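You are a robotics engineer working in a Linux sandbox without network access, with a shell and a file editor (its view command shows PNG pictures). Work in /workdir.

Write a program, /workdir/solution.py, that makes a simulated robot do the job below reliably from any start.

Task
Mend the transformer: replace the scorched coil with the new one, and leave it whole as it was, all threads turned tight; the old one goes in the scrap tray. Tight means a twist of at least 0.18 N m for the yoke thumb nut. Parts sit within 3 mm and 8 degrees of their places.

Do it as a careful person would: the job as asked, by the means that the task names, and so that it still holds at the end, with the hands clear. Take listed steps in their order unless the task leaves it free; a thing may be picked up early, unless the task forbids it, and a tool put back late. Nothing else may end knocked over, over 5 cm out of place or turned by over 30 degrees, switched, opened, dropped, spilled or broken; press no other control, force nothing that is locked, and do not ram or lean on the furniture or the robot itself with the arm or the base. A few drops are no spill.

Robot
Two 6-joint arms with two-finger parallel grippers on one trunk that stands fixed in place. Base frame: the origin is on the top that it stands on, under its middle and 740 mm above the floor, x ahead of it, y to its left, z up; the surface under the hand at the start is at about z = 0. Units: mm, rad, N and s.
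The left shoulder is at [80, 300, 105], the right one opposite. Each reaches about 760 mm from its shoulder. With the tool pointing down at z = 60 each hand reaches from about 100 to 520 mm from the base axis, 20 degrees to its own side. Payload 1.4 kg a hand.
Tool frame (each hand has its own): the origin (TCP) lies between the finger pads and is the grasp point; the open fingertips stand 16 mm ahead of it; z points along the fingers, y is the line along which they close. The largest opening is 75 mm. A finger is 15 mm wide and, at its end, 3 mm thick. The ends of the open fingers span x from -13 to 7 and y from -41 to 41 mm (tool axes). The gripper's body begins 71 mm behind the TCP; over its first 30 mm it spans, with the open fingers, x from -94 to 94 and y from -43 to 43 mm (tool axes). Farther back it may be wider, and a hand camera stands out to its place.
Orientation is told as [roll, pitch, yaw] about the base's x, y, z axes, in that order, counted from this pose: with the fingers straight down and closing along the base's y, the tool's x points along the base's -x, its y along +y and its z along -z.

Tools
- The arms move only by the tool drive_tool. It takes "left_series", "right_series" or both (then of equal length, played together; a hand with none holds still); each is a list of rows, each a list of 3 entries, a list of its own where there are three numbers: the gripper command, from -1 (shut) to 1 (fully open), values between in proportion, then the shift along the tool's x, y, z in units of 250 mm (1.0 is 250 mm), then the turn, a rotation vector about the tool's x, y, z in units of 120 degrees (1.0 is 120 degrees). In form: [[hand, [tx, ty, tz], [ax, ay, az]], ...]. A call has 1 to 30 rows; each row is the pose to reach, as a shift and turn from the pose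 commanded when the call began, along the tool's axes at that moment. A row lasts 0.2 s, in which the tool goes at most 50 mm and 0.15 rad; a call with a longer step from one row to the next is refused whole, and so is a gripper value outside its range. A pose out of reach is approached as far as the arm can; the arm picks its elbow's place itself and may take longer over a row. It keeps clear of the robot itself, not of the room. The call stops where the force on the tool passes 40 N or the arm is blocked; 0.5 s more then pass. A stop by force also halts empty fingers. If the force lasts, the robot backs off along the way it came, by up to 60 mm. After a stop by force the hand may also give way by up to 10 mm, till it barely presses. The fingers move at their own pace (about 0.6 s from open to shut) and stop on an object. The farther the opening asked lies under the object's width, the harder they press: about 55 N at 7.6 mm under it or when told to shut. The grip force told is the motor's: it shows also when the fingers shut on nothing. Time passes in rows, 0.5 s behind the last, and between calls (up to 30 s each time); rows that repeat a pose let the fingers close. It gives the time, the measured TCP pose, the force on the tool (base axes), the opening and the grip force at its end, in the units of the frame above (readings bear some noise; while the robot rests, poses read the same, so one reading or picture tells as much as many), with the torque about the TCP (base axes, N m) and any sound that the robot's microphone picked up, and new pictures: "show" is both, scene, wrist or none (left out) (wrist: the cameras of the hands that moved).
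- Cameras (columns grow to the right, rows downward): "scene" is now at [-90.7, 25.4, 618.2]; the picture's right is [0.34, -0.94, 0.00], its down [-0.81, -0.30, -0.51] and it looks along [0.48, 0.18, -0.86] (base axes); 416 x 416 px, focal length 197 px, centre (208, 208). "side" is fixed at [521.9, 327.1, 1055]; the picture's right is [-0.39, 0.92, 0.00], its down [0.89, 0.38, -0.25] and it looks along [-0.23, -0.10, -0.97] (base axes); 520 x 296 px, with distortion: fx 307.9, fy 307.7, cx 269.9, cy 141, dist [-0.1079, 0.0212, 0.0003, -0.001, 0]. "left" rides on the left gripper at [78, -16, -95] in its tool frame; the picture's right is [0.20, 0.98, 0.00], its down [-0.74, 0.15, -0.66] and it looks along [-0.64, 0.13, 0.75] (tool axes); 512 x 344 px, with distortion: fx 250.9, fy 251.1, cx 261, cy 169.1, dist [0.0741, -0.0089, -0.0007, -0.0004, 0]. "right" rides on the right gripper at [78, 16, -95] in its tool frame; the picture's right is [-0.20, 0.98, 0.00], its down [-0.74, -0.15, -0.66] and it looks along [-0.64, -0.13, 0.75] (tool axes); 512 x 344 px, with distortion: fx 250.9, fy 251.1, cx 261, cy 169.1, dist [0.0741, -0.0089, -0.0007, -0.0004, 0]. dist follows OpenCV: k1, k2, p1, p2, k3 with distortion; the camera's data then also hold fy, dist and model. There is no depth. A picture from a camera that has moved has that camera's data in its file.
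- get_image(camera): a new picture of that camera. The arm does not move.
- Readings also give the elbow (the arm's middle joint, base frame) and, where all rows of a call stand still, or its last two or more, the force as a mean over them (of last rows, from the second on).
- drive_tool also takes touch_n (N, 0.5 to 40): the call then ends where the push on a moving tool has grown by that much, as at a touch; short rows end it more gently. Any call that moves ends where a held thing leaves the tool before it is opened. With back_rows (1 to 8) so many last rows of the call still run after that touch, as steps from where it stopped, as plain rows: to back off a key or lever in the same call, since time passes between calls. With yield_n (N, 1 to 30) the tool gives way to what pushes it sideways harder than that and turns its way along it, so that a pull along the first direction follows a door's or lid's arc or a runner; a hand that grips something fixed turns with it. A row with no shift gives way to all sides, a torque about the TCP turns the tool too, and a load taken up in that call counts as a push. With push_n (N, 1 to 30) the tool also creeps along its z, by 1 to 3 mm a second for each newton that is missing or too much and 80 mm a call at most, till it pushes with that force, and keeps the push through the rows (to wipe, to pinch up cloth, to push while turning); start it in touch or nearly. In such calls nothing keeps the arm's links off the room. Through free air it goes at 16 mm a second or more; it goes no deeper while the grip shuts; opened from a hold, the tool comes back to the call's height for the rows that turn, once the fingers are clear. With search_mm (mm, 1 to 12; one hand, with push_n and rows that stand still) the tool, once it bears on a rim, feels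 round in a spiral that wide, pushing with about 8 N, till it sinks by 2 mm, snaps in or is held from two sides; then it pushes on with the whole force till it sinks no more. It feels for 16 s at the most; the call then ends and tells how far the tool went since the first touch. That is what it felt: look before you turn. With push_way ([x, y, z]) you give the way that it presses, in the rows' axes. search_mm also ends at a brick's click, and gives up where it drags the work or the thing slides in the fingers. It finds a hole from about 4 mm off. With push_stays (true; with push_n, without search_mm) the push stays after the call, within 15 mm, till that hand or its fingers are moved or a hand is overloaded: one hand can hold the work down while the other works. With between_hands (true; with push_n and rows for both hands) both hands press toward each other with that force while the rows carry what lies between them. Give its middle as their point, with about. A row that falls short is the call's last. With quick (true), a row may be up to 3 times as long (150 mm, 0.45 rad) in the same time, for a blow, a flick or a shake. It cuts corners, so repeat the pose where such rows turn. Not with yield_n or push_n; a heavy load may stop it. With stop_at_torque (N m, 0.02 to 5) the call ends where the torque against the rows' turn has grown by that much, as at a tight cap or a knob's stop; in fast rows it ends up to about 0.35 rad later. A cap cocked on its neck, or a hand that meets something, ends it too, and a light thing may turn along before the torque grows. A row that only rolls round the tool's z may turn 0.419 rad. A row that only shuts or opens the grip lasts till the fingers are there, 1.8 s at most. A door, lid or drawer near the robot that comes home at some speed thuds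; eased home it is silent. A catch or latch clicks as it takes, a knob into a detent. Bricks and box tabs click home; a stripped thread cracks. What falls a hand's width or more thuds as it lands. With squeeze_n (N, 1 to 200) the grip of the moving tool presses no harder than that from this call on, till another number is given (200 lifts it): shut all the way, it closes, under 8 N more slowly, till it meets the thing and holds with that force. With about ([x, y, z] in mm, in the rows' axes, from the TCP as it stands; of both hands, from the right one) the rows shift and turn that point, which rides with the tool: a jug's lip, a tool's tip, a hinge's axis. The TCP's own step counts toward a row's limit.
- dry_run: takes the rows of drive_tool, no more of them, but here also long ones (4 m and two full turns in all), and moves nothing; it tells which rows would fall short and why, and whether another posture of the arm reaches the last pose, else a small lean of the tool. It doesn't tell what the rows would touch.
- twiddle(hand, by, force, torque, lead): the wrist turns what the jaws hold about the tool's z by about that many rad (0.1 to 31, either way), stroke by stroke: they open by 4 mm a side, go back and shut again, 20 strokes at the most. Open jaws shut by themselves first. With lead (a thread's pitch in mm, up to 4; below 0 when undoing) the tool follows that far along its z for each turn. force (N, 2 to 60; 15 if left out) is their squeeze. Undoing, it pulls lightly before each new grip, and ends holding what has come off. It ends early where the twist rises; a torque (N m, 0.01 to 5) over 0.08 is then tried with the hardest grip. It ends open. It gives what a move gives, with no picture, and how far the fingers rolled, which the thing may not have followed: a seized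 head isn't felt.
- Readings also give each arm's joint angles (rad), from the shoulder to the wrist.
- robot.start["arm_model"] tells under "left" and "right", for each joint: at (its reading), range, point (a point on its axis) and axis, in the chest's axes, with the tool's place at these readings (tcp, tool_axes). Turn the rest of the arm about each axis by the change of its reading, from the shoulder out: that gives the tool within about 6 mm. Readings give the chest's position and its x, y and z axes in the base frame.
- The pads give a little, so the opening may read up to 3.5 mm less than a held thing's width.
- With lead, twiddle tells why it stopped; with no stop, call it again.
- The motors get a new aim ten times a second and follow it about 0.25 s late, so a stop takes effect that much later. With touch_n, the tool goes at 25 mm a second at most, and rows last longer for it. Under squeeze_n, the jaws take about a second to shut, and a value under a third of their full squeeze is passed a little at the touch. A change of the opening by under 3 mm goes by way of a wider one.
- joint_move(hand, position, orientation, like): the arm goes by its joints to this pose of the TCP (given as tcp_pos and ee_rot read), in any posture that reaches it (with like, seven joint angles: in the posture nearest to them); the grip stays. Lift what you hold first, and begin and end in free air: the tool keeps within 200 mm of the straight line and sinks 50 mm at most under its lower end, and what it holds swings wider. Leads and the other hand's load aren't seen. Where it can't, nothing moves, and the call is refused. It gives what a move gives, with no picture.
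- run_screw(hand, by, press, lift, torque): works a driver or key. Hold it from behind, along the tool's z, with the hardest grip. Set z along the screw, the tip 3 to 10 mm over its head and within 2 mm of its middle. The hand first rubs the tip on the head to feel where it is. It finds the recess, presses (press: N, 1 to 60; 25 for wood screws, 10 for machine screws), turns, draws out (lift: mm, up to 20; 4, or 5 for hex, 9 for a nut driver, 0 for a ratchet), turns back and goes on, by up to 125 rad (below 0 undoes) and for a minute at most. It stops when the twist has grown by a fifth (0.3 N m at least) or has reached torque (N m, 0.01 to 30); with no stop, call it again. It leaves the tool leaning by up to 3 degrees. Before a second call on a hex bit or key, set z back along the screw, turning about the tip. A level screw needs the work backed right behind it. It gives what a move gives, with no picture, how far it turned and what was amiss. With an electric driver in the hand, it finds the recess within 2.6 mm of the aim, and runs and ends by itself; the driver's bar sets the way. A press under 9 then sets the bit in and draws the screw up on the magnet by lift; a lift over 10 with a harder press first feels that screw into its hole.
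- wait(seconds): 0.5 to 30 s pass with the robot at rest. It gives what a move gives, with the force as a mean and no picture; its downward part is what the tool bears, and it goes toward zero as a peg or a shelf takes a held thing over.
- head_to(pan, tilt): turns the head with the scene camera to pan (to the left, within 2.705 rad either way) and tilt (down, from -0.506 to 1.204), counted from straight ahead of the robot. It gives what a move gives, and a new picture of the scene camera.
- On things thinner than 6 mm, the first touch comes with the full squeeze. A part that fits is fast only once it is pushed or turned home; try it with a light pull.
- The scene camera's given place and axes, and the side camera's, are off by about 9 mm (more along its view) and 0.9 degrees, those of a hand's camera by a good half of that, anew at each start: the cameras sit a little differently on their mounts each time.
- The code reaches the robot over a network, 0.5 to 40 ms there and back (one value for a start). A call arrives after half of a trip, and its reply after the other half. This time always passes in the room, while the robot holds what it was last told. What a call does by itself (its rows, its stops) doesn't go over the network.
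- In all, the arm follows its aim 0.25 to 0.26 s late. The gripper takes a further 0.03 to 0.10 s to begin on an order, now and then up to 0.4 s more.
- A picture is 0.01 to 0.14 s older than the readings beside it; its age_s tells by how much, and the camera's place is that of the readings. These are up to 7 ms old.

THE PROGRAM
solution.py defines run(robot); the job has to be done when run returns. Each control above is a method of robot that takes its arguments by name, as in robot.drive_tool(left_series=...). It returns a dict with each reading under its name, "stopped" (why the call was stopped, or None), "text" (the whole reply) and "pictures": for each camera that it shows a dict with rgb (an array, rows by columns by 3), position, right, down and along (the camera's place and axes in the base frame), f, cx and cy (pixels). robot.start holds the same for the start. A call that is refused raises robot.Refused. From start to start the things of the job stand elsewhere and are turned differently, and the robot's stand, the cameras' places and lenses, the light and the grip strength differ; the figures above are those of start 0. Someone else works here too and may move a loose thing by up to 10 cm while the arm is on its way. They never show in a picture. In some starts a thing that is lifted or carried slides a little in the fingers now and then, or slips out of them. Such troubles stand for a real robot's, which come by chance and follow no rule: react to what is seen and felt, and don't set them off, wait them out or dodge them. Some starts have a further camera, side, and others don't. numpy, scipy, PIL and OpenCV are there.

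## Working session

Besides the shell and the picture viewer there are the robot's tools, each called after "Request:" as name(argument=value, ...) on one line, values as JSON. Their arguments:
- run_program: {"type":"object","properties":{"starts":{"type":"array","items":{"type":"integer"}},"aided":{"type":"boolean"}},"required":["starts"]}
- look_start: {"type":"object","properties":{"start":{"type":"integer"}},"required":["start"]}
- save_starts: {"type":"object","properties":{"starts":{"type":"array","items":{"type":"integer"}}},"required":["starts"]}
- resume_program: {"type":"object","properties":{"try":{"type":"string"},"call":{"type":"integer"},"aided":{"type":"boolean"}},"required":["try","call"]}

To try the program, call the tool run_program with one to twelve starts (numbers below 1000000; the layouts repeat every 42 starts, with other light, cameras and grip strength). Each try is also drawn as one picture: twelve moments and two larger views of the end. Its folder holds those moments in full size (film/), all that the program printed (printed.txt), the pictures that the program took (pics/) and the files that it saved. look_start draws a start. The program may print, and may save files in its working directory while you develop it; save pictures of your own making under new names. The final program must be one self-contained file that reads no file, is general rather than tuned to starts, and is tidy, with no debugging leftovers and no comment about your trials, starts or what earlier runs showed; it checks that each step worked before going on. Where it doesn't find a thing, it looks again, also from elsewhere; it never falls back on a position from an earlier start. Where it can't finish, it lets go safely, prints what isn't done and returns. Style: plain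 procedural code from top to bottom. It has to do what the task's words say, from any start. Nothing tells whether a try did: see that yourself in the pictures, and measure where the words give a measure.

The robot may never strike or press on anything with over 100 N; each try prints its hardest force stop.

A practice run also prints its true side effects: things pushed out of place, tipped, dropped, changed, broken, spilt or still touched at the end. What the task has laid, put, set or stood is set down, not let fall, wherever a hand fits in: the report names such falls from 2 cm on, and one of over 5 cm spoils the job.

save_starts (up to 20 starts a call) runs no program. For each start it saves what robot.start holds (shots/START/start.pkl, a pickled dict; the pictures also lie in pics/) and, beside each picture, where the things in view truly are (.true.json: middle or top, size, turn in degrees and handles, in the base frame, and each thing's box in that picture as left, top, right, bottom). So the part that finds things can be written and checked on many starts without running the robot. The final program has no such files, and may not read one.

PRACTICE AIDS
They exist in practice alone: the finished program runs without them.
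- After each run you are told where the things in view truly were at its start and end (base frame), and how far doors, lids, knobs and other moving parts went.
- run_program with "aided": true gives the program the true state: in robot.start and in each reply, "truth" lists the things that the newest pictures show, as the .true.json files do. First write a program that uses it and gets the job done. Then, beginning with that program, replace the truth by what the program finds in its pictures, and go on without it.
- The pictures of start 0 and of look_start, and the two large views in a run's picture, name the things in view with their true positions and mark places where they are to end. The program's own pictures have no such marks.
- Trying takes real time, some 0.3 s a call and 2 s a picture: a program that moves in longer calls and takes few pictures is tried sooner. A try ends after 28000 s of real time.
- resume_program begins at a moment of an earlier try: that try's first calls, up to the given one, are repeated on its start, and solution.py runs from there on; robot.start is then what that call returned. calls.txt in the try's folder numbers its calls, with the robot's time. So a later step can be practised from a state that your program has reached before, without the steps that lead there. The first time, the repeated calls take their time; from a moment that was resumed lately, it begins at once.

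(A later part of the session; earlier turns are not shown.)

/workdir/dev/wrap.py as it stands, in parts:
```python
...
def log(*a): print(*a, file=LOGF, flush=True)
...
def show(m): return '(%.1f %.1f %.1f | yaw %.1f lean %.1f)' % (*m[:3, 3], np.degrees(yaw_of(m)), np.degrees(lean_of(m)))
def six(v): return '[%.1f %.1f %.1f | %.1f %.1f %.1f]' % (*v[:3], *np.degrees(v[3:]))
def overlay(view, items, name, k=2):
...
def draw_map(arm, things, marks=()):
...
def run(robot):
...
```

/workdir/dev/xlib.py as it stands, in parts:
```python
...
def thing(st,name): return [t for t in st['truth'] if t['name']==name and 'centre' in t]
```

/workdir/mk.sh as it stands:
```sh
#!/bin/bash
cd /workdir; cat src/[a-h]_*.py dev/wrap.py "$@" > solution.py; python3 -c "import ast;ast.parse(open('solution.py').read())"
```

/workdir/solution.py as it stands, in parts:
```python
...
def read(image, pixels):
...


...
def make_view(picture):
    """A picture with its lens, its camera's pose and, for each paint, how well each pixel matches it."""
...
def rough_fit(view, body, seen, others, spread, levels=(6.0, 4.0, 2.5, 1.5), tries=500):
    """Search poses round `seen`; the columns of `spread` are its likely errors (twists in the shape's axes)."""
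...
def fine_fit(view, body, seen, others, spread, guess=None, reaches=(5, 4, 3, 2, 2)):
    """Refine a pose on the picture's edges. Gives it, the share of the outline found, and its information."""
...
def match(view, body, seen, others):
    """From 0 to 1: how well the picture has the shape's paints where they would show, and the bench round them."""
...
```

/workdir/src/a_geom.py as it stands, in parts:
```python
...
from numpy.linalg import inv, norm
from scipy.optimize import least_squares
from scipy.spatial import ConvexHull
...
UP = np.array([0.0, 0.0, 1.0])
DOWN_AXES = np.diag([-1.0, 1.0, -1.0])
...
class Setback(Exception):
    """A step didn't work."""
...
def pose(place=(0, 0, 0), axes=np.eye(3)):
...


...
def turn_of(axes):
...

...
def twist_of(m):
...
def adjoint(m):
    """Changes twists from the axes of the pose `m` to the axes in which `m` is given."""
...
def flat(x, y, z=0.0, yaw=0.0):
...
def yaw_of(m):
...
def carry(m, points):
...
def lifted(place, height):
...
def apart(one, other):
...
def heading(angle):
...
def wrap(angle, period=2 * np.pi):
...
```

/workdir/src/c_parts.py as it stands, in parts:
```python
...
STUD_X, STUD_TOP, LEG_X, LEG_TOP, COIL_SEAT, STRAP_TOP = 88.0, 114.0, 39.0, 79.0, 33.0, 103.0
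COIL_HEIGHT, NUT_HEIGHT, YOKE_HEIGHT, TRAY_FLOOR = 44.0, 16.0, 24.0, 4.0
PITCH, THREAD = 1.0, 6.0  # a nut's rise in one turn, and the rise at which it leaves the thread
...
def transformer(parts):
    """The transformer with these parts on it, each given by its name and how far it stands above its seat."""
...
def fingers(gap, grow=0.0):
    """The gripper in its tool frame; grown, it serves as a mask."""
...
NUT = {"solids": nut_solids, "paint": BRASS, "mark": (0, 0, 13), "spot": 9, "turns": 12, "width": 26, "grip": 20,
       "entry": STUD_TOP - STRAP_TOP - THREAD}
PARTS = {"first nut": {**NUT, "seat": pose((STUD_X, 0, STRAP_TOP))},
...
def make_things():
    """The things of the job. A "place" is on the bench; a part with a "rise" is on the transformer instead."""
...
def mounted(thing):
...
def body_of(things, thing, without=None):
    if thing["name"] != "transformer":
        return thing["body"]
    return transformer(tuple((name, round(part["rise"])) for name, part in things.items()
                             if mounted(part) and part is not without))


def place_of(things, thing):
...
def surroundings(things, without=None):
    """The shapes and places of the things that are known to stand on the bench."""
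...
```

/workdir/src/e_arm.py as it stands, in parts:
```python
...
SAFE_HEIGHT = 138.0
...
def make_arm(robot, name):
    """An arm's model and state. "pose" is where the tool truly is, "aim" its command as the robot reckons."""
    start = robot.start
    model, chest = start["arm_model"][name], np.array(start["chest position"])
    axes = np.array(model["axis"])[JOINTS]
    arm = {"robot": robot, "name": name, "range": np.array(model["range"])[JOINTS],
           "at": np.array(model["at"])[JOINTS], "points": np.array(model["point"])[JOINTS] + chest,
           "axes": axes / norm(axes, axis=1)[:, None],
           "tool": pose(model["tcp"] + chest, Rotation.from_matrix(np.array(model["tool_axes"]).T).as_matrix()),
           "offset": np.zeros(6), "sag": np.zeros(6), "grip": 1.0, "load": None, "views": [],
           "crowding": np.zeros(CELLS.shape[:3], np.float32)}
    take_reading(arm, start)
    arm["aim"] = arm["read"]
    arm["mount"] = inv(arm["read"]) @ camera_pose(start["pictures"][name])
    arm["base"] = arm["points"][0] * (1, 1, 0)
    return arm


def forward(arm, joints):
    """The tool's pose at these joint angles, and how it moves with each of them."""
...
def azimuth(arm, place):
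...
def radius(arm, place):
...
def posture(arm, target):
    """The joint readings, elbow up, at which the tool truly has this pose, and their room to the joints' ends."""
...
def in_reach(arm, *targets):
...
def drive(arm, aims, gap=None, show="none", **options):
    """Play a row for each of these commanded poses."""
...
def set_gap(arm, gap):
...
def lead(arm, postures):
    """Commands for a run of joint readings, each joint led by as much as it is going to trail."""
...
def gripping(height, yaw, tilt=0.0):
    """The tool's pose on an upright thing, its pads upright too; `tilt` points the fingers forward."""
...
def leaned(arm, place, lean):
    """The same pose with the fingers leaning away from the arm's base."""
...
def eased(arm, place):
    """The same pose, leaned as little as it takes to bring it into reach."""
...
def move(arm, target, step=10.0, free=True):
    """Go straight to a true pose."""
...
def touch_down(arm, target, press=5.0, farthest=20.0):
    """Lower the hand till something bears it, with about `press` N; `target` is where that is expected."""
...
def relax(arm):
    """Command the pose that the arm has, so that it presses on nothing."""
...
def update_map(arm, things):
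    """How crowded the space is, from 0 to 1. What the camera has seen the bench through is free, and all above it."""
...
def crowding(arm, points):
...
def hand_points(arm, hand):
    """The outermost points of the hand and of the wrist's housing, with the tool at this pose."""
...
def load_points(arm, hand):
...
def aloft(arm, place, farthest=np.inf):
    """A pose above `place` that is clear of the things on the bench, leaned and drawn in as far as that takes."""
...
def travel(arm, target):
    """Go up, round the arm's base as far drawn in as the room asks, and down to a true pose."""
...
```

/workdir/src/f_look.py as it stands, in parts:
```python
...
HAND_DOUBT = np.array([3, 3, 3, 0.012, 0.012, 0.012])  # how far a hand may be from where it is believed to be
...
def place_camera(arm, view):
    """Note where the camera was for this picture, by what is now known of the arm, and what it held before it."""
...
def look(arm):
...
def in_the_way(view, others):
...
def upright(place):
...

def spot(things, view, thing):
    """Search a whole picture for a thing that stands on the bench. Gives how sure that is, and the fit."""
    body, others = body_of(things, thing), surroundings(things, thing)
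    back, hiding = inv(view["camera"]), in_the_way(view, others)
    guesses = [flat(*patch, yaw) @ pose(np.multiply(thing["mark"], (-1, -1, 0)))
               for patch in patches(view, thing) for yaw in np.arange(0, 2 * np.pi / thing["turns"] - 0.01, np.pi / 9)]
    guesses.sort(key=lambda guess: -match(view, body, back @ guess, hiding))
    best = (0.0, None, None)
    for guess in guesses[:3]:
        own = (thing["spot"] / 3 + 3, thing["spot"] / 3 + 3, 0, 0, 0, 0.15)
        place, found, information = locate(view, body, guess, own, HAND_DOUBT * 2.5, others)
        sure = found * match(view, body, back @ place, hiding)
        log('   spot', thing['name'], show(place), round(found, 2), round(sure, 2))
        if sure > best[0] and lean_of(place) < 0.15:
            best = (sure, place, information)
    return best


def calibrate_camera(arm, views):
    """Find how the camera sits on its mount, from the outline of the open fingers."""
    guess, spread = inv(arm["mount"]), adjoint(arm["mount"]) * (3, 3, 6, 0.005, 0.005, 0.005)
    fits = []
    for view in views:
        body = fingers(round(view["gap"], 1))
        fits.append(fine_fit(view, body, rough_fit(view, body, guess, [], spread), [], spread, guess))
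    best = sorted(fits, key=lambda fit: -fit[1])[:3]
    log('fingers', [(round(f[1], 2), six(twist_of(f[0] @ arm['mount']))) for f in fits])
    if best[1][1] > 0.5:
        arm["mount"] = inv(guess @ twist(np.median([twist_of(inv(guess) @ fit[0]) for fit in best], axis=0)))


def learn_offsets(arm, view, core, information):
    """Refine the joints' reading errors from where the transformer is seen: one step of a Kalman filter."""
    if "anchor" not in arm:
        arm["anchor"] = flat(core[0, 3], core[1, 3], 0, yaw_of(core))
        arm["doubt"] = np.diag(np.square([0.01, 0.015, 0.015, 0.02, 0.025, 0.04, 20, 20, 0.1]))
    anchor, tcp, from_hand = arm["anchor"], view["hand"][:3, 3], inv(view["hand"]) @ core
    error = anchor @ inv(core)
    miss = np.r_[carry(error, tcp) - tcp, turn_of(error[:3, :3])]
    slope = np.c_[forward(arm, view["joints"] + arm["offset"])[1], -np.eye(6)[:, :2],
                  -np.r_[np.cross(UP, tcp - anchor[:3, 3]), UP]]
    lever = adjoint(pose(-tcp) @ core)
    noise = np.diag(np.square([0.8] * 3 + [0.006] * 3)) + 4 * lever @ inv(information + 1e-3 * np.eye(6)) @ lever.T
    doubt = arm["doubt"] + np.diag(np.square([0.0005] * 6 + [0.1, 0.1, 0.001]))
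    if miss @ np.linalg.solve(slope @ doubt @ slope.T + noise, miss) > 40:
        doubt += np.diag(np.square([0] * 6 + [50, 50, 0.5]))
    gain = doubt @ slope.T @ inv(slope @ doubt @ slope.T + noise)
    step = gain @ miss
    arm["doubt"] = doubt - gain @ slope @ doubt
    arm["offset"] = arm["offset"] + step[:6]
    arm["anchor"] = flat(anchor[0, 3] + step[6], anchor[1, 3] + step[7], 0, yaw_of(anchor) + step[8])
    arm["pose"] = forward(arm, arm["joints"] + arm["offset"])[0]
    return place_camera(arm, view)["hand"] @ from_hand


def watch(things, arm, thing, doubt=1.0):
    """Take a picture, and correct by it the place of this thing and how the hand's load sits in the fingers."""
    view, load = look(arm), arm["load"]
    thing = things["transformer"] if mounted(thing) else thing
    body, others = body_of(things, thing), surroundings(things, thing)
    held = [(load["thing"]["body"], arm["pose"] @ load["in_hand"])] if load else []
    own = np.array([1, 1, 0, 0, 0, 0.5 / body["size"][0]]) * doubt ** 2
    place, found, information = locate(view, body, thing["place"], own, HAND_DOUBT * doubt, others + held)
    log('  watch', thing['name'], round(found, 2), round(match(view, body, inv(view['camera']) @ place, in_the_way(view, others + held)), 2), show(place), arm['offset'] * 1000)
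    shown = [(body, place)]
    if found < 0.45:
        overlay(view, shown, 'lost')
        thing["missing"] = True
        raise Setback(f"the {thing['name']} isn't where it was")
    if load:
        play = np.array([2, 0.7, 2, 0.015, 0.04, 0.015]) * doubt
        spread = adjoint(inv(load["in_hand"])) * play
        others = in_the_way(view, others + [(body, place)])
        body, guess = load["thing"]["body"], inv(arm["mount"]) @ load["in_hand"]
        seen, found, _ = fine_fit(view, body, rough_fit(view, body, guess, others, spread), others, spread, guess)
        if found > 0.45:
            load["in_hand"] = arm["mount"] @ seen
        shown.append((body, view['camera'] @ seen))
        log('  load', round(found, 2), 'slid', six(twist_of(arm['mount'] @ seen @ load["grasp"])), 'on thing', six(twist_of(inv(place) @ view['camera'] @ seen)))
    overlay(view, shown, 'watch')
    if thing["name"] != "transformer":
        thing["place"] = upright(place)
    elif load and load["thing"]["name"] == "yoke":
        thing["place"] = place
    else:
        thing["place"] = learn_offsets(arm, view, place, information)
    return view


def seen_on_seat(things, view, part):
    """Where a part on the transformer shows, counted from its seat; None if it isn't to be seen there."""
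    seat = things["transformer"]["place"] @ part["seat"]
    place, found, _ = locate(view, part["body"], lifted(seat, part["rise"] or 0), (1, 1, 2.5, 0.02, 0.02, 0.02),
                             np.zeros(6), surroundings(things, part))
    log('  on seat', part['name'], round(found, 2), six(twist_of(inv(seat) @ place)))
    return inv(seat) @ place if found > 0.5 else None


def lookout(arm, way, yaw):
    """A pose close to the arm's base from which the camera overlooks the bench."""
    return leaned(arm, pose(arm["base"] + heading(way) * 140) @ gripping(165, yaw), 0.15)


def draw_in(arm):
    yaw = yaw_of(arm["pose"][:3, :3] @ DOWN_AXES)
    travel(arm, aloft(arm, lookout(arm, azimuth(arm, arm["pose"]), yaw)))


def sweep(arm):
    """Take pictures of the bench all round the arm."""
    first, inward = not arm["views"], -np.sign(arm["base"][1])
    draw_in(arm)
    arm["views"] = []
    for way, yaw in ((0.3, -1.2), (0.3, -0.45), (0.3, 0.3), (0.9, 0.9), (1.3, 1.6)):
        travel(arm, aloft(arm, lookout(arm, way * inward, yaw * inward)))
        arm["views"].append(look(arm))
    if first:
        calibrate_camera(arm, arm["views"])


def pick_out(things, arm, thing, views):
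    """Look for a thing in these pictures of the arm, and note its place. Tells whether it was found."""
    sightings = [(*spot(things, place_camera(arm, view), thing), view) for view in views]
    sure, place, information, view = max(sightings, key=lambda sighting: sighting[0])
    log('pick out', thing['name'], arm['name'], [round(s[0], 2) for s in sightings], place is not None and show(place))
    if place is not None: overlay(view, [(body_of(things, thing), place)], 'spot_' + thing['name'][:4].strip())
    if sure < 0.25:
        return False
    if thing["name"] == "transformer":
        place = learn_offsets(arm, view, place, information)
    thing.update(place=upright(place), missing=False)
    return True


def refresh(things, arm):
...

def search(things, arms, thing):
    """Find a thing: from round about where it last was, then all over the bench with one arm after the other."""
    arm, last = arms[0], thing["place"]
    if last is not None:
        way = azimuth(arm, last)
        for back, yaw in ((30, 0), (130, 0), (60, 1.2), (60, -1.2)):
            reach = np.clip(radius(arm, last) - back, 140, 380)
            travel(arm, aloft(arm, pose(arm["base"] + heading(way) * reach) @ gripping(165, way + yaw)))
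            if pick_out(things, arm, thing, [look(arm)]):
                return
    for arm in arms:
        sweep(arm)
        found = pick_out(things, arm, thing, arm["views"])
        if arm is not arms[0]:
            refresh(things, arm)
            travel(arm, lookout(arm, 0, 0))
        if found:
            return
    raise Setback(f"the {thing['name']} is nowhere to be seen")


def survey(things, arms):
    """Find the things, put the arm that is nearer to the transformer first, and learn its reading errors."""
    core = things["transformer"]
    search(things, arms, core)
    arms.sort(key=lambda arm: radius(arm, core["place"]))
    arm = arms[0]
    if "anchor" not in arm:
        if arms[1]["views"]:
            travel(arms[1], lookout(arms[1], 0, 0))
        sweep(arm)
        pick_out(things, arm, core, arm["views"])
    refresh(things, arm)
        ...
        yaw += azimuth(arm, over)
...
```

View /workdir/dev/m.png

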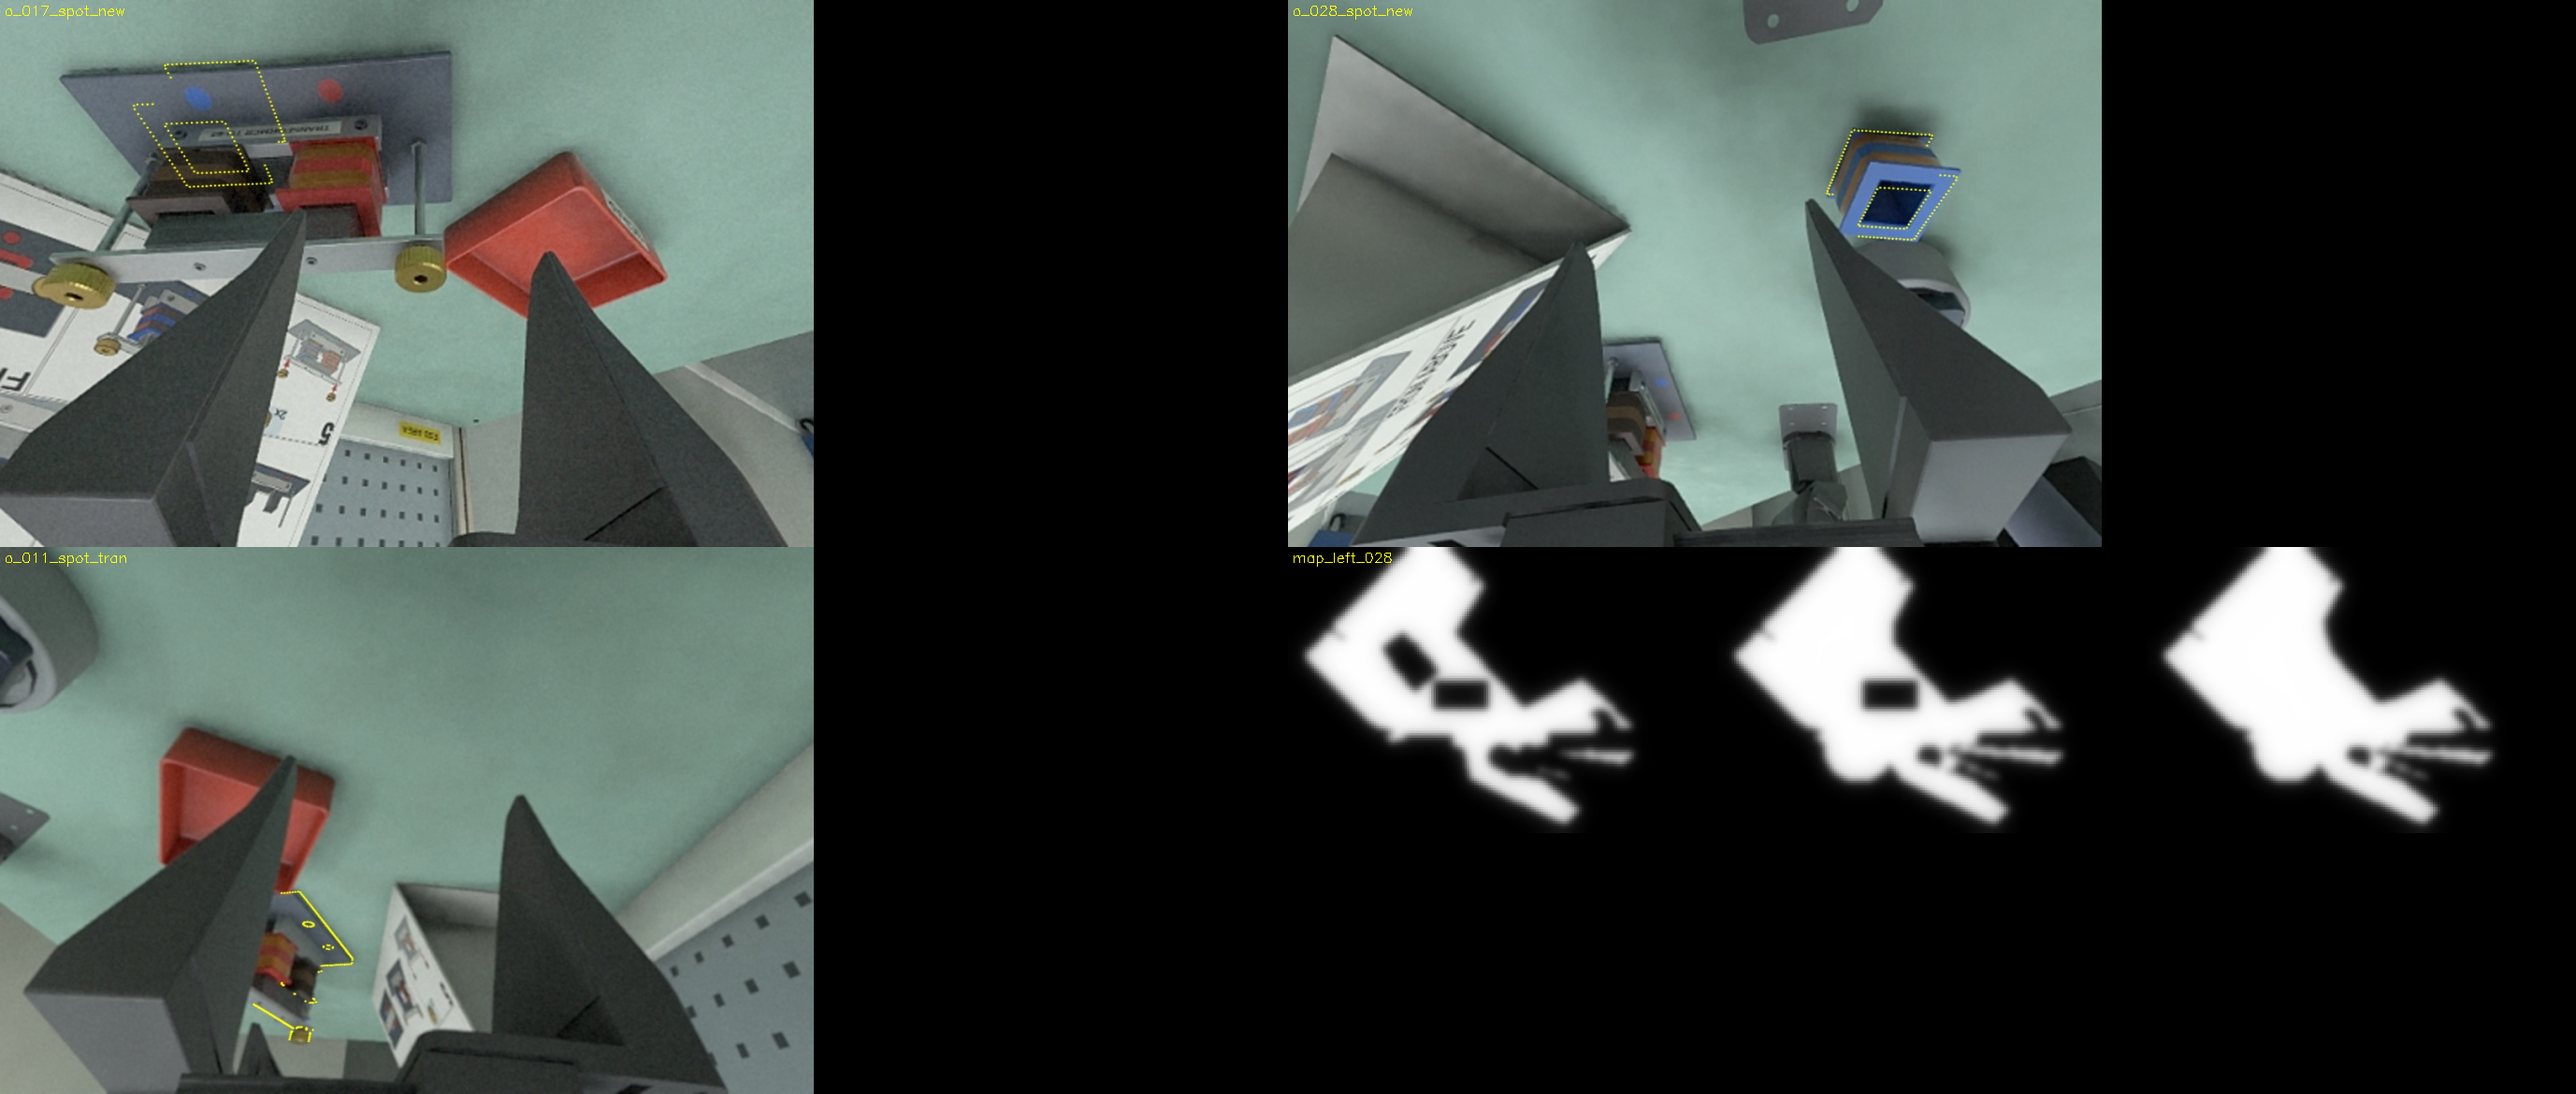

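```bash
cd /workdir && python3 - <<'E'
p='src/f_look.py'; s=open(p).read()
a=s.index('def learn_offsets'); b=s.index('def watch')
s=s[:a]+'''def learn_offsets(arm, view, place, information):
    """Refine the joints' reading errors from where the arm's landmark is seen: one step of a Kalman filter.
    Its state is those errors and the landmark's x, y and yaw. Gives the landmark's corrected place."""
    if arm["anchor"] is None:
        arm["anchor"] = flat(place[0, 3], place[1, 3], 0, yaw_of(place))
        arm["doubt"] = block_diag(arm["doubt"][:6, :6], np.diag(np.square([50, 50, 0.3])))
    anchor, tcp, from_hand = arm["anchor"], view["hand"][:3, 3], inv(view["hand"]) @ place
    error = anchor @ inv(place)
    miss = np.r_[carry(error, tcp) - tcp, turn_of(error[:3, :3])]
    slope = np.c_[forward(arm, view["joints"] + arm["offset"])[1], -np.eye(6)[:, :2],
                  -np.r_[np.cross(UP, tcp - anchor[:3, 3]), UP]]
    lever = adjoint(pose(-tcp) @ place)
    noise = np.diag(np.square([0.8] * 3 + [0.006] * 3)) + 4 * lever @ inv(information + 1e-3 * np.eye(6)) @ lever.T
    doubt = arm["doubt"] + np.diag(np.square([0.0005] * 6 + [0.1, 0.1, 0.001]))
    weight = inv(slope @ doubt @ slope.T + noise)
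    if miss @ weight @ miss > 60:
        arm["anchor"] = None
        return place
    step = doubt @ slope.T @ weight @ miss
    arm["doubt"] = doubt - doubt @ slope.T @ weight @ slope @ doubt
    arm["offset"] = arm["offset"] + step[:6]
    arm["anchor"] = flat(anchor[0, 3] + step[6], anchor[1, 3] + step[7], 0, yaw_of(anchor) + step[8])
    arm["pose"] = forward(arm, arm["joints"] + arm["offset"])[0]
    return place_camera(arm, view)["hand"] @ from_hand


'''+s[b:]
a=s.index('''    if thing["name"] != "transformer":
        thing["place"] = upright(place)'''); b=s.index('def seen_on_seat')
s=s[:a]+'''    if thing is arm["landmark"] and not (load and load["thing"]["name"] == "yoke"):
        place = learn_offsets(arm, view, place, information)
    thing["place"] = place if thing["name"] == "transformer" else upright(place)
    return view


'''+s[b:]
s=s.replace('''    if thing["name"] == "transformer":
        place = learn_offsets(arm, view, place, information)
''','''    if arm["landmark"] is None or arm["landmark"] is thing:
        arm.update(landmark=thing, anchor=None)
        place = learn_offsets(arm, view, place, information)
''')
s=s.replace('def spot(things, view, thing):','def spot(things, view, thing, doubt):').replace('own, HAND_DOUBT * 2.5, others)','own, HAND_DOUBT * doubt, others)')
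s=s.replace('''    sightings = [(*spot(things, place_camera(arm, view), thing), view) for view in views]''','''    doubt = 2 if arm["landmark"] else 4
    sightings = [(*spot(things, place_camera(arm, view), thing, doubt), view) for view in views]''')
s=s.replace('[round(s[0], 2) for s in sightings]','np.array([s[0] for s in sightings])')
s=s.replace("log('fingers', [(round(f[1], 2), six(twist_of(f[0] @ arm['mount']))) for f in fits])","log('fingers', np.array([f[1] for f in fits]), six(twist_of(best[0][0] @ arm['mount'])))")
a=s.index('def draw_in'); b=s.index('def pick_out')
s=s[:a]+'''def sweep(arm):
    """Draw the hand in, and take pictures of the bench all round the arm."""
    inward, grip = -np.sign(arm["base"][1]), arm["grip"]
    if not arm["views"]:
        set_gap(arm, 10)
    travel(arm, lookout(arm, azimuth(arm, arm["pose"]), yaw_of(arm["pose"][:3, :3] @ DOWN_AXES)))
    arm["grip"], views = grip, []
    for way, yaw in ((0.3, -1.2), (0.3, -0.45), (0.3, 0.3), (0.9, 0.9), (1.3, 1.6)):
        travel(arm, lookout(arm, way * inward, yaw * inward))
        views.append(look(arm))
    if not arm["views"]:
        calibrate_camera(arm, views)
    arm["views"] = arm["views"][5:] + views if arm["load"] else views


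'''+s[b:]
s=s.replace('''    arm["views"] = arm["views"][5:] + views if arm["load"] else views
''','''    arm["views"] += views
    return views
''')
s=s.replace('''    return leaned(arm, pose(arm["base"] + heading(way) * 140) @ gripping(165, yaw), 0.15)
''','''    return aloft(arm, leaned(arm, pose(arm["base"] + heading(way) * 140) @ gripping(165, yaw), 0.15))


def withdraw(arm):
    travel(arm, lookout(arm, 0, 0))
''')
s=s[:s.index('def search')]+'''def look_round(things, arm, thing):
    """Look for a thing from round about where it last was."""
    way = azimuth(arm, thing["place"])
    for back, yaw in ((30, 0), (130, 0), (60, 1.2), (60, -1.2)):
        reach = np.clip(radius(arm, thing["place"]) - back, 140, 330)
        travel(arm, aloft(arm, pose(arm["base"] + heading(way) * reach) @ gripping(165, way + yaw)))
        if pick_out(things, arm, thing, [look(arm)]):
            return True
    return False


def search(things, arms, thing):
    """Look for a thing all over the bench, with one arm after the other."""
    for arm in arms:
        found = pick_out(things, arm, thing, sweep(arm))
        refresh(things, arm)
        withdraw(arm)
        if found:
            return
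    raise Setback(f"the {thing['name']} is nowhere to be seen")


def survey(things, arms):
    """Find the things, put the arm that is nearer to the transformer first, and learn its reading errors."""
    core = things["transformer"]
    search(things, arms, core)
    arms.sort(key=lambda arm: radius(arm, core["place"]))
    arm, views = arms[0], []
    if arm["landmark"] is None:
        search(things, [arm], core)
    for along, yaw in ((0, 0), (70, 1.2), (-70, -1.2)):
        over = core["place"] @ pose((along, 0, 0))
        yaw += azimuth(arm, over)
        travel(arm, aloft(arm, flat(*(over[:2, 3] - 25 * heading(yaw)[:2])) @ gripping(165, yaw)))
        views.append(look(arm) if views else None)
        if along == 0 and not pick_out(things, arm, core, [look(arm)]):
            raise Setback("the transformer isn't where it was")
        arm["views"].append(watch(things, arm, core, 2.5))
    for name in ("tray", "new coil"):
        if not pick_out(things, arm, things[name], arm["views"]):
            withdraw(arm)
            search(things, arms[::-1], things[name])
    refresh(things, arm)
'''
s=s.replace('''    arm, views = arms[0], []
''','''    arm = arms[0]
''').replace('''        views.append(look(arm) if views else None)
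''','')
s=s.replace('''    guesses.sort(key=lambda guess: -match(view, body, back @ guess, hiding))
    best = (0.0, None, None)
    for guess in guesses[:3]:
''','''    guesses.sort(key=lambda guess: -match(view, body, back @ guess, hiding))
    best = (0.0, None, None)
    for guess in guesses[:3] + [guess @ flat(0, 0, 0, np.pi) for guess in guesses[:1] if thing["turns"] == 1]:
''')
open(p,'w').write(s)
p='src/a_geom.py'; s=open(p).read()
s=s.replace('from scipy.optimize import least_squares','from scipy.linalg import block_diag')
open(p,'w').write(s)
p='src/e_arm.py'; s=open(p).read()
s=s.replace('''"load": None, "views": [],
''','''"load": None, "views": [],
           "landmark": None, "anchor": None, "doubt": np.diag(np.square([0.01, 0.015, 0.015, 0.03, 0.03, 0.04])),
''')
open(p,'w').write(s)
E
cat > src/g_plan.py <<'E'


# ---------------------------------------------------------------- choosing grips and places

def awkwardness(arm, hand, rise):
    """How crowded and how far out of reach a pose of the hand is, together with the one `rise` above it."""
    return sum(crowding(arm, hand_points(arm, place)) + 100 * max(0, 0.045 - posture(arm, place)[1])
               for place in (hand, lifted(hand, rise)))


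def turnings(place, count):
    return [place @ flat(0, 0, 0, 2 * np.pi * k / count) for k in range(count)]


def goals(things, arm, part, where):
    """The poses in which a part may end on the transformer or in the tray."""
    if where == "transformer":
        return turnings(things[where]["place"] @ lifted(part["seat"], part.get("thread", 0)), part["turns"])
    tray = things[where]["place"]
    return turnings(pose(UP * TRAY_FLOOR - heading(azimuth(arm, tray)) * 10) @ tray, 12)


def best_goal(things, arm, part, where, grasp):
    """The handiest of those poses with this grasp, and its cost. All else being equal, the part isn't turned."""
    rise = part["entry"] + 6 if where == "transformer" else 10
    return min(((awkwardness(arm, goal @ grasp, rise) + 0.3 * (k > 0), goal)
                for k, goal in enumerate(goals(things, arm, part, where))), key=lambda choice: choice[0])


def plan_grasp(things, arm, part, where):
    """The tool's pose on a part that suits both its present place and the one it is to go to."""
    place, choices = place_of(things, part), []
    for tilt in np.arange(0, 0.85 if where == "bench" and not mounted(part) else 0.45, 0.1):
        later = 0 if where == "bench" else best_goal(things, arm, part, where, gripping(part["grip"], 0, tilt))[0]
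        for grasp in [turned @ gripping(part["grip"], 0, tilt) for turned in turnings(np.eye(4), part["turns"])]:
            askew = abs(wrap(yaw_of((place @ grasp)[:3, :3] @ DOWN_AXES) - azimuth(arm, place)))
            now = awkwardness(arm, place @ grasp, part["entry"] + 6 if mounted(part) else 25)
            choices.append((now + later + 4 * tilt + 0.15 * askew, grasp))
    cost, grasp = min(choices, key=lambda choice: choice[0])
    log('grasp', part['name'], where, round(cost, 2), 'yaw', round(yaw_of(grasp[:3, :3] @ DOWN_AXES), 2), 'tilt', round(np.arccos(-grasp[2, 2]), 2))
    return grasp


def free_place(things, arm, user):
    """A free place on the bench for the arm's load, from which the arm `user` can take it again."""
    part, grasp = arm["load"]["thing"], arm["load"]["grasp"]
    half_x, half_y = part["body"]["size"][:2] + 12
    foot = np.array([(x, y, 0) for x in np.linspace(-half_x, half_x, 2 + int(half_x / 15)) for y in (-half_y, half_y)])
    choices = []
    for reach in range(170, 400, 20):
        for way in np.arange(-1.7, 1.7, 0.08):
            middle = pose(user["base"] + heading(way) * reach)
            later = crowding(user, hand_points(user, middle @ gripping(part["grip"], way))) if user is not arm else 0
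            for askew in (-1.2, -0.6, 0, 0.6, 1.2):
                place = middle @ flat(0, 0, 0, azimuth(arm, middle) + askew - yaw_of(grasp[:3, :3] @ DOWN_AXES))
                cost = (crowding(arm, hand_points(arm, place @ grasp)) + 2 * crowding(user, carry(place, foot)) + later
                        + 0.15 * abs(askew) + apart(place, things["transformer"]["place"]) / 1500
                        + max(0, radius(arm, place) - 300) / 200 + max(0, reach - 300) / 200)
                choices.append((cost, place))
    choices.sort(key=lambda choice: choice[0])
    for cost, place in choices[:400]:
        if in_reach(arm, place @ grasp, lifted(place @ grasp, 25)) and not behind_trunk(user, place):
            log('free place', part['name'], round(cost, 2), show(place))
            return place
    raise Setback(f"there is no free place for the {part['name']}")


def behind_trunk(arm, place):
    """Whether the arm would come close to the robot's trunk in reaching for this place."""
    return min(norm(point) for point in np.linspace(arm["base"][:2], place[:2, 3], 30)) < 105


def plan_strokes(things, arm, nut):
    """The least tilt of the hand that gives long strokes on a nut, and the yaws between which they run."""
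    place = things["transformer"]["place"] @ lifted(nut["seat"], THREAD + nut["entry"] + 3)
    best = (0.0, 0.0, 0.0)
    for tilt in np.arange(0, 0.56, 0.08):
        low = None
        for yaw in azimuth(arm, place) - yaw_of(place) + np.linspace(-1.85, 1.85, 21):
            if in_reach(arm, place @ gripping(nut["grip"], yaw, tilt)):
                low = yaw if low is None else low
                best = max(best, (tilt, low, yaw), key=lambda strokes: round(strokes[2] - strokes[1], 2))
            else:
                low = None
        if best[2] - best[1] > 2.5:
            break
    log('strokes', best, 'radius', radius(arm, place))
    if best[2] - best[1] < 0.7:
        raise Setback(f"the {nut['name']} is out of reach")
    return best
E
cat > src/h_work.py <<'E'


# ---------------------------------------------------------------- taking and putting

TIGHT = 0.35  # the twist to which a nut is turned, N m as read, the wrist's friction included


def approach(things, arm, part, grasp):
    """Bring the open fingers round a part, looking at it on the way."""
    planned = place_of(things, part)
    arm["grip"] = min(1, (part["width"] + 22) / 37.5 - 1)
    travel(arm, aloft(arm, planned @ grasp))
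    for height, doubt in ((part["body"]["size"][2] + 24 - part["grip"], 2.5), (0, 1), (0, 1)):
        watch(things, arm, part, doubt)
        if apart(place_of(things, part), planned) > 40:
            raise Setback(f"the {part['name']} has been moved")
        move(arm, lifted(place_of(things, part) @ grasp, height))


def check_grip(arm, part):
    if abs(arm["gap"] + 1 - part["width"]) > 4:
        raise Setback(f"the fingers have missed the {part['name']}")


def stroke(things, arm, nut, yaws, rises, tilt, gap, spin=0.37, **options):
    """Set the fingers to `gap`, then turn the hand about a nut's stud."""
    seat = things["transformer"]["place"] @ nut["seat"]
    count = int(np.ceil(abs(yaws[1] - yaws[0]) / spin))
    postures = [posture(arm, eased(arm, seat @ gripping(nut["grip"] + rise, yaw, tilt)))[0]
                for yaw, rise in np.linspace(*zip(yaws, rises), count + 1)[1:]]
    drive(arm, [arm["aim"]] + lead(arm, postures), gap, quick=True, **options)
    if arm["stopped"] and "stop_at_torque" not in options:
        raise Setback(f"the {nut['name']} doesn't turn: {arm['stopped']}")
    if gap == 0:
        check_grip(arm, nut)


def comes_free(things, arm, nut, grasp):
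    """Pull lightly at the nut in the fingers, and tell whether it comes along."""
    hand, height = place_of(things, nut) @ grasp, arm["pose"][2, 3]
    move(arm, lifted(hand, 8), 4, free=False)
    log('  pull', round(arm["pose"][2, 3] - height, 1))
    if arm["pose"][2, 3] - height > 4:
        return True
    move(arm, hand, 4, free=False)
    return False


def unscrew(things, arm, nut):
    """Turn a nut off its thread. Gives the grasp in which the fingers then hold it."""
    tilt, low, high = plan_strokes(things, arm, nut)
    approach(things, arm, nut, gripping(nut["grip"], low, tilt))
    gain, grasp = (high - low) / (2 * np.pi) * PITCH, gripping(nut["grip"], high, tilt)
    for count in range(int(2 * THREAD / gain)):
        rises = (nut["rise"], min(nut["rise"] + gain, THREAD))
        stroke(things, arm, nut, (low, high), rises, tilt, 0)
        nut["rise"] = rises[1]
        if nut["rise"] == THREAD and comes_free(things, arm, nut, grasp):
            return grasp
        if count % 4 == 0:
            watch(things, arm, nut)
        stroke(things, arm, nut, (high, low), (nut["rise"],) * 2, tilt, 42)
    raise Setback(f"the {nut['name']} doesn't come off")


def pick_up(things, arm, part, where):
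    """Take a part from the bench or off the transformer, in a grasp that suits `where` it is to go."""
    if mounted(part) and "thread" in part:
        grasp = unscrew(things, arm, part)
    else:
        grasp = plan_grasp(things, arm, part, where)
        approach(things, arm, part, grasp)
        set_gap(arm, 0)
        check_grip(arm, part)
    hand, rise = place_of(things, part) @ grasp, part["entry"] + 12 if mounted(part) else 25
    arm["load"] = {"thing": part, "grasp": grasp, "in_hand": inv(grasp), "sag": arm["sag"]}
    part.update(place=None, rise=None)
    move(arm, lifted(hand, rise), 5, free=False)
    update_map(arm, things)


def let_go(arm):
    """Open the fingers round a load that stands on something, and rise clear of it."""
    load, arm["load"] = arm["load"], None
    arm["sag"] = load["sag"]
    relax(arm)
    set_gap(arm, load["thing"]["width"] + 18)
    move(arm, lifted(arm["pose"], load["thing"]["body"]["size"][2] + 26 - load["thing"]["grip"]), free=False)


def set_down(things, arm, where, user):
    """Set the load down in the tray, or on a free place of the bench."""
    load = arm["load"]
    part = load["thing"]
    if where == "tray":
        grasp, tray = load["grasp"], things["tray"]
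        travel(arm, aloft(arm, best_goal(things, arm, part, where, grasp)[1] @ grasp))
        watch(things, arm, tray, 2.5)
        place = best_goal(things, arm, part, where, grasp)[1]
    else:
        place = free_place(things, arm, user)
        travel(arm, aloft(arm, place @ load["grasp"]))
        follow_load(things, arm, look(arm), 2.5)
    hand = eased(arm, place @ inv(load["in_hand"]))
    hand = lifted(hand, place[2, 3] - load_points(arm, hand)[:, 2].min())
    travel(arm, lifted(hand, 50))
    move(arm, lifted(hand, 12))
    touch_down(arm, hand)
    log('set down', part['name'], show(arm["pose"] @ load["in_hand"]), round(arm["pose"][2, 3] - hand[2, 3], 1))
    part["place"] = upright(arm["pose"] @ load["in_hand"])
    let_go(arm)


def fit_on(things, arm):
    """Put the load on its leg or its studs."""
    load, core = arm["load"], things["transformer"]
    part, entry = load["thing"], load["thing"]["entry"]
    seat = inv(core["place"]) @ best_goal(things, arm, part, "transformer", load["grasp"])[1]
    ends = np.outer((-1, 1), part["body"]["size"] * (1, 0, 0))

    def hand(height):
        return core["place"] @ lifted(seat, height) @ inv(load["in_hand"])

    def seen_height():
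        watch(things, arm, core)
        return carry(inv(core["place"] @ seat) @ arm["pose"] @ load["in_hand"], ends)[:, 2].max()

    travel(arm, aloft(arm, hand(0)))
    watch(things, arm, core, 2.5)
    for _ in range(4):
        for height in (entry + 9, entry + 5):
            move(arm, hand(height))
            watch(things, arm, core)
        move(arm, hand(entry + 4), free=False)
        move(arm, hand(entry - 8), 2.5, free=False)
        if seen_height() > entry - 2.5:
            log('SEARCH')
            drive(arm, [arm["aim"]] * 3, push_n=6, search_mm=4)
            if seen_height() > entry - 2.5:
                continue
        touch_down(arm, hand(0))
        if seen_height() < 2.5:
            part["rise"] = part.get("thread", 0.0)
            let_go(arm)
            return
    raise Setback(f"the {part['name']} doesn't go on")


def tighten(things, arm, nut):
    """Turn a nut down its stud and tight."""
    tilt, low, high = plan_strokes(things, arm, nut)
    approach(things, arm, nut, gripping(nut["grip"], high, tilt))
    gain = (high - low) / (2 * np.pi) * PITCH
    for count in range(int(2 * THREAD / gain)):
        press = 3 if nut["rise"] > THREAD - PITCH else 0
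        rises = (nut["rise"] - press, max(0, nut["rise"] - gain) - press)
        spin = 0.37 if nut["rise"] - gain > PITCH else 0.135
        stroke(things, arm, nut, (high, low), rises, tilt, 0, spin, stop_at_torque=0.25)
        seated, yaw = arm["stopped"], low
        if seated:
            yaw += wrap(yaw_of((inv(place_of(things, nut)) @ arm["pose"])[:3, :3] @ DOWN_AXES) - (low + high) / 2)
            yaw += (high - low) / 2
            relax(arm)
        nut["rise"] = max(0, nut["rise"] - gain * (high - yaw) / (high - low))
        if count % 4 == 0 or seated:
            seen_on_seat(things, watch(things, arm, nut), nut)
        stroke(things, arm, nut, (yaw - 0.01, high), (nut["rise"],) * 2, tilt, 42)
        if seated and turn_tight(things, arm, nut, high, tilt):
            nut["rise"] = 0.0
            relax(arm)
            set_gap(arm, 45)
            move(arm, lifted(arm["pose"], 22), free=False)
            return
    raise Setback(f"the {nut['name']} doesn't get tight")


def turn_tight(things, arm, nut, yaw, tilt):
    """Turn a seated nut on in small steps till the twist is reached. Tells whether it was."""
    watch(things, arm, nut)
    move(arm, place_of(things, nut) @ gripping(nut["grip"], yaw, tilt))
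    set_gap(arm, 0)
    check_grip(arm, nut)
    twists = [0.0]
    for step in range(16):
        stroke(things, arm, nut, (yaw, yaw - 0.035 * (step + 1)), (nut["rise"],) * 2, tilt, None, 1.0)
        twists.append(arm["torque"][2])
        if np.mean(twists[-2:]) > TIGHT:
            log('TIGHT', np.array(twists))
            return True
    log('NOT TIGHT', np.array(twists))
    stroke(things, arm, nut, (yaw - 0.56, yaw), (nut["rise"],) * 2, tilt, 42)
    return False


# ---------------------------------------------------------------- the job

def find_again(things, arms, thing):
    """Find a thing that isn't where it was, if that is so."""
    if not thing["missing"]:
        return
    arm = min(arms, key=lambda arm: radius(arm, thing["place"]) - 200 * (arm is arms[0]))
    if not look_round(things, arm, thing):
        withdraw(arm)
        search(things, arms, thing)


def bring(things, arms, name, where):
    """Bring a part to the bench, the tray or the transformer. The other arm fetches what lies on its side."""
    arm, part = arms[0], things[name]
    if arms[1]["load"]:
        set_down(things, arms[1], "bench", arm)
    if not arm["load"]:
        find_again(things, arms, part)
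        if not mounted(part) and (radius(arm, part["place"]) > 420 or behind_trunk(arm, part["place"])):
            fetch(things, arms, part)
        pick_up(things, arm, part, where)
    if where == "transformer":
        fit_on(things, arm)
    else:
        find_again(things, arms, things["tray"] if where == "tray" else things["transformer"])
        set_down(things, arm, where, arm)
    update_map(arm, things)


def fetch(things, arms, part):
    """Move a part that is awkward for the working arm to a handy place, with the arm that is nearer to it."""
    arm = min(arms, key=lambda arm: radius(arm, part["place"]))
    if arm is not arms[0]:
        withdraw(arms[0])
        if arm["landmark"] is not part:
            search(things, [arm], part)
    refresh(things, arm)
    pick_up(things, arm, part, "bench")
    set_down(things, arm, "bench", arms[0])
    if arm is not arms[0]:
        withdraw(arm)
    update_map(arms[0], things)


def screw_down(things, arms, name):
    tighten(things, arms[0], things[name])


def back_off(arms):
    """After a setback: empty fingers open, and a hand that is low rises."""
    for arm in arms:
        if arm["views"]:
            relax(arm)
            if not arm["load"]:
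                set_gap(arm, arm["gap"] + 18)
            if arm["pose"][2, 3] < SAFE_HEIGHT + 10:
                move(arm, lifted(arm["pose"], min(60, SAFE_HEIGHT + 15 - arm["pose"][2, 3])), free=False)


def persist(things, arms, step, *what):
    """Do a step, trying it again after a setback."""
    for attempt in range(6):
        try:
            if attempt:
                back_off(arms)
                find_again(things, arms, things["transformer"])
            log('STEP', step.__name__, what)
            return step(things, arms, *what)
        except Setback as setback:
            print(f"Setback: {setback}.")
            log('SETBACK', setback)
    raise Setback("it went wrong six times")


STEPS = [(survey,), (bring, "first nut", "bench"), (bring, "second nut", "bench"), (bring, "yoke", "bench"),
         (bring, "old coil", "tray"), (bring, "new coil", "transformer"), (bring, "yoke", "transformer"),
         (bring, "first nut", "transformer"), (screw_down, "first nut"),
         (bring, "second nut", "transformer"), (screw_down, "second nut")]
E
python3 - <<'E'
p='/workdir/src/f_look.py'; s=open(p).read()
a=s.index('''    if load:
        play ='''); b=s.index('''    overlay(view, shown, 'watch')''')
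s=s[:a]+'''    thing["place"] = place
    if load:
        follow_load(things, arm, view, doubt)
        shown.append((load['thing']['body'], arm["pose"] @ load["in_hand"]))
        log('     on thing', six(twist_of(inv(place) @ arm["pose"] @ load["in_hand"])))
'''+s[b:]
s=s.replace('''def watch(things''','''def follow_load(things, arm, view, doubt):
    """Correct by a picture how the hand's load sits in the fingers."""
    load, others = arm["load"], in_the_way(view, surroundings(things))
    body, guess = load["thing"]["body"], inv(arm["mount"]) @ load["in_hand"]
    spread = adjoint(inv(load["in_hand"])) * (2 * doubt, 0.7, 2 * doubt, 0.015, 0.03 * doubt, 0.015)
    seen, found, _ = fine_fit(view, body, rough_fit(view, body, guess, others, spread), others, spread, guess)
    log('  load', round(found, 2), 'slid', six(twist_of(arm['mount'] @ seen @ load["grasp"])))
    if found > 0.45:
        load["in_hand"] = arm["mount"] @ seen


def watch(things''')
open(p,'w').write(s)
p='/workdir/src/c_parts.py'; s=open(p).read()
s=s.replace('''"entry": STUD_TOP - STRAP_TOP - THREAD}''','''"thread": THREAD, "entry": STUD_TOP - STRAP_TOP - THREAD}''')
open(p,'w').write(s)
E
cat > dev/x10.py <<'E'
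def main(robot):
    t0 = time.time()
    things = make_things(); arms = [make_arm(robot, n) for n in ('left', 'right')]
    go(things, arms, 0)
def go(things, arms, first):
    t0 = time.time()
    for k, (step, *what) in list(enumerate(STEPS))[first:]:
        try: persist(things, arms, step, *what)
        except Setback as e:
            log('GAVE UP', e); print('gave up at', what); break
        if step is survey: draw_map(arms[0], things)
        save(things, arms, k + 1)
        log('real', round(time.time() - t0))
    else:
        withdraw(arms[0]); overlay(look(arms[0]), [], 'end')
E
cat >> dev/wrap.py <<'E'
def save(things, arms, k):
    keep = [(a.pop('robot'), [v.pop('paint') for v in a['views']]) for a in arms]
    sol = {n: t.pop('solids') for n, t in things.items() if 'solids' in t}
    for a in arms:
        for v in a['views']: v['rgb'] = v['rgb'].astype(np.uint8)
    pickle.dump((things, arms, k), open('cp_%d.pkl' % NCALL[0], 'wb')); log('CHECKPOINT', NCALL[0], 'next step', k)
    for a, (r, ps) in zip(arms, keep):
        a['robot'] = r
        for v, p in zip(a['views'], ps): v['paint'] = p; v['rgb'] = v['rgb'].astype(np.float32)
    for n in sol: things[n]['solids'] = sol[n]
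def resume(robot, run, n):
    things, arms, k = pickle.load(open('/workdir/runs/%s/cp_%d.pkl' % (run, n), 'rb')); NCALL[0] = n
    fresh = make_things()
    for name, t in things.items(): t.update({key: v for key, v in fresh[name].items() if key not in ('place', 'rise', 'missing')})
    for a in arms:
        a['robot'] = robot
        for v in a['views']:
            w = make_view(dict(rgb=v['rgb'], position=(0, 0, 0), right=(1, 0, 0), down=(0, 1, 0), along=(0, 0, 1), f=1, cx=0, cy=0)); v['paint'], v['rgb'] = w['paint'], w['rgb']
    return things, arms, k
E
./mk.sh dev/x10.py && python3 -m pyflakes solution.py 2>&1 | head
```

```text
python3.13: No module named pyflakes
```

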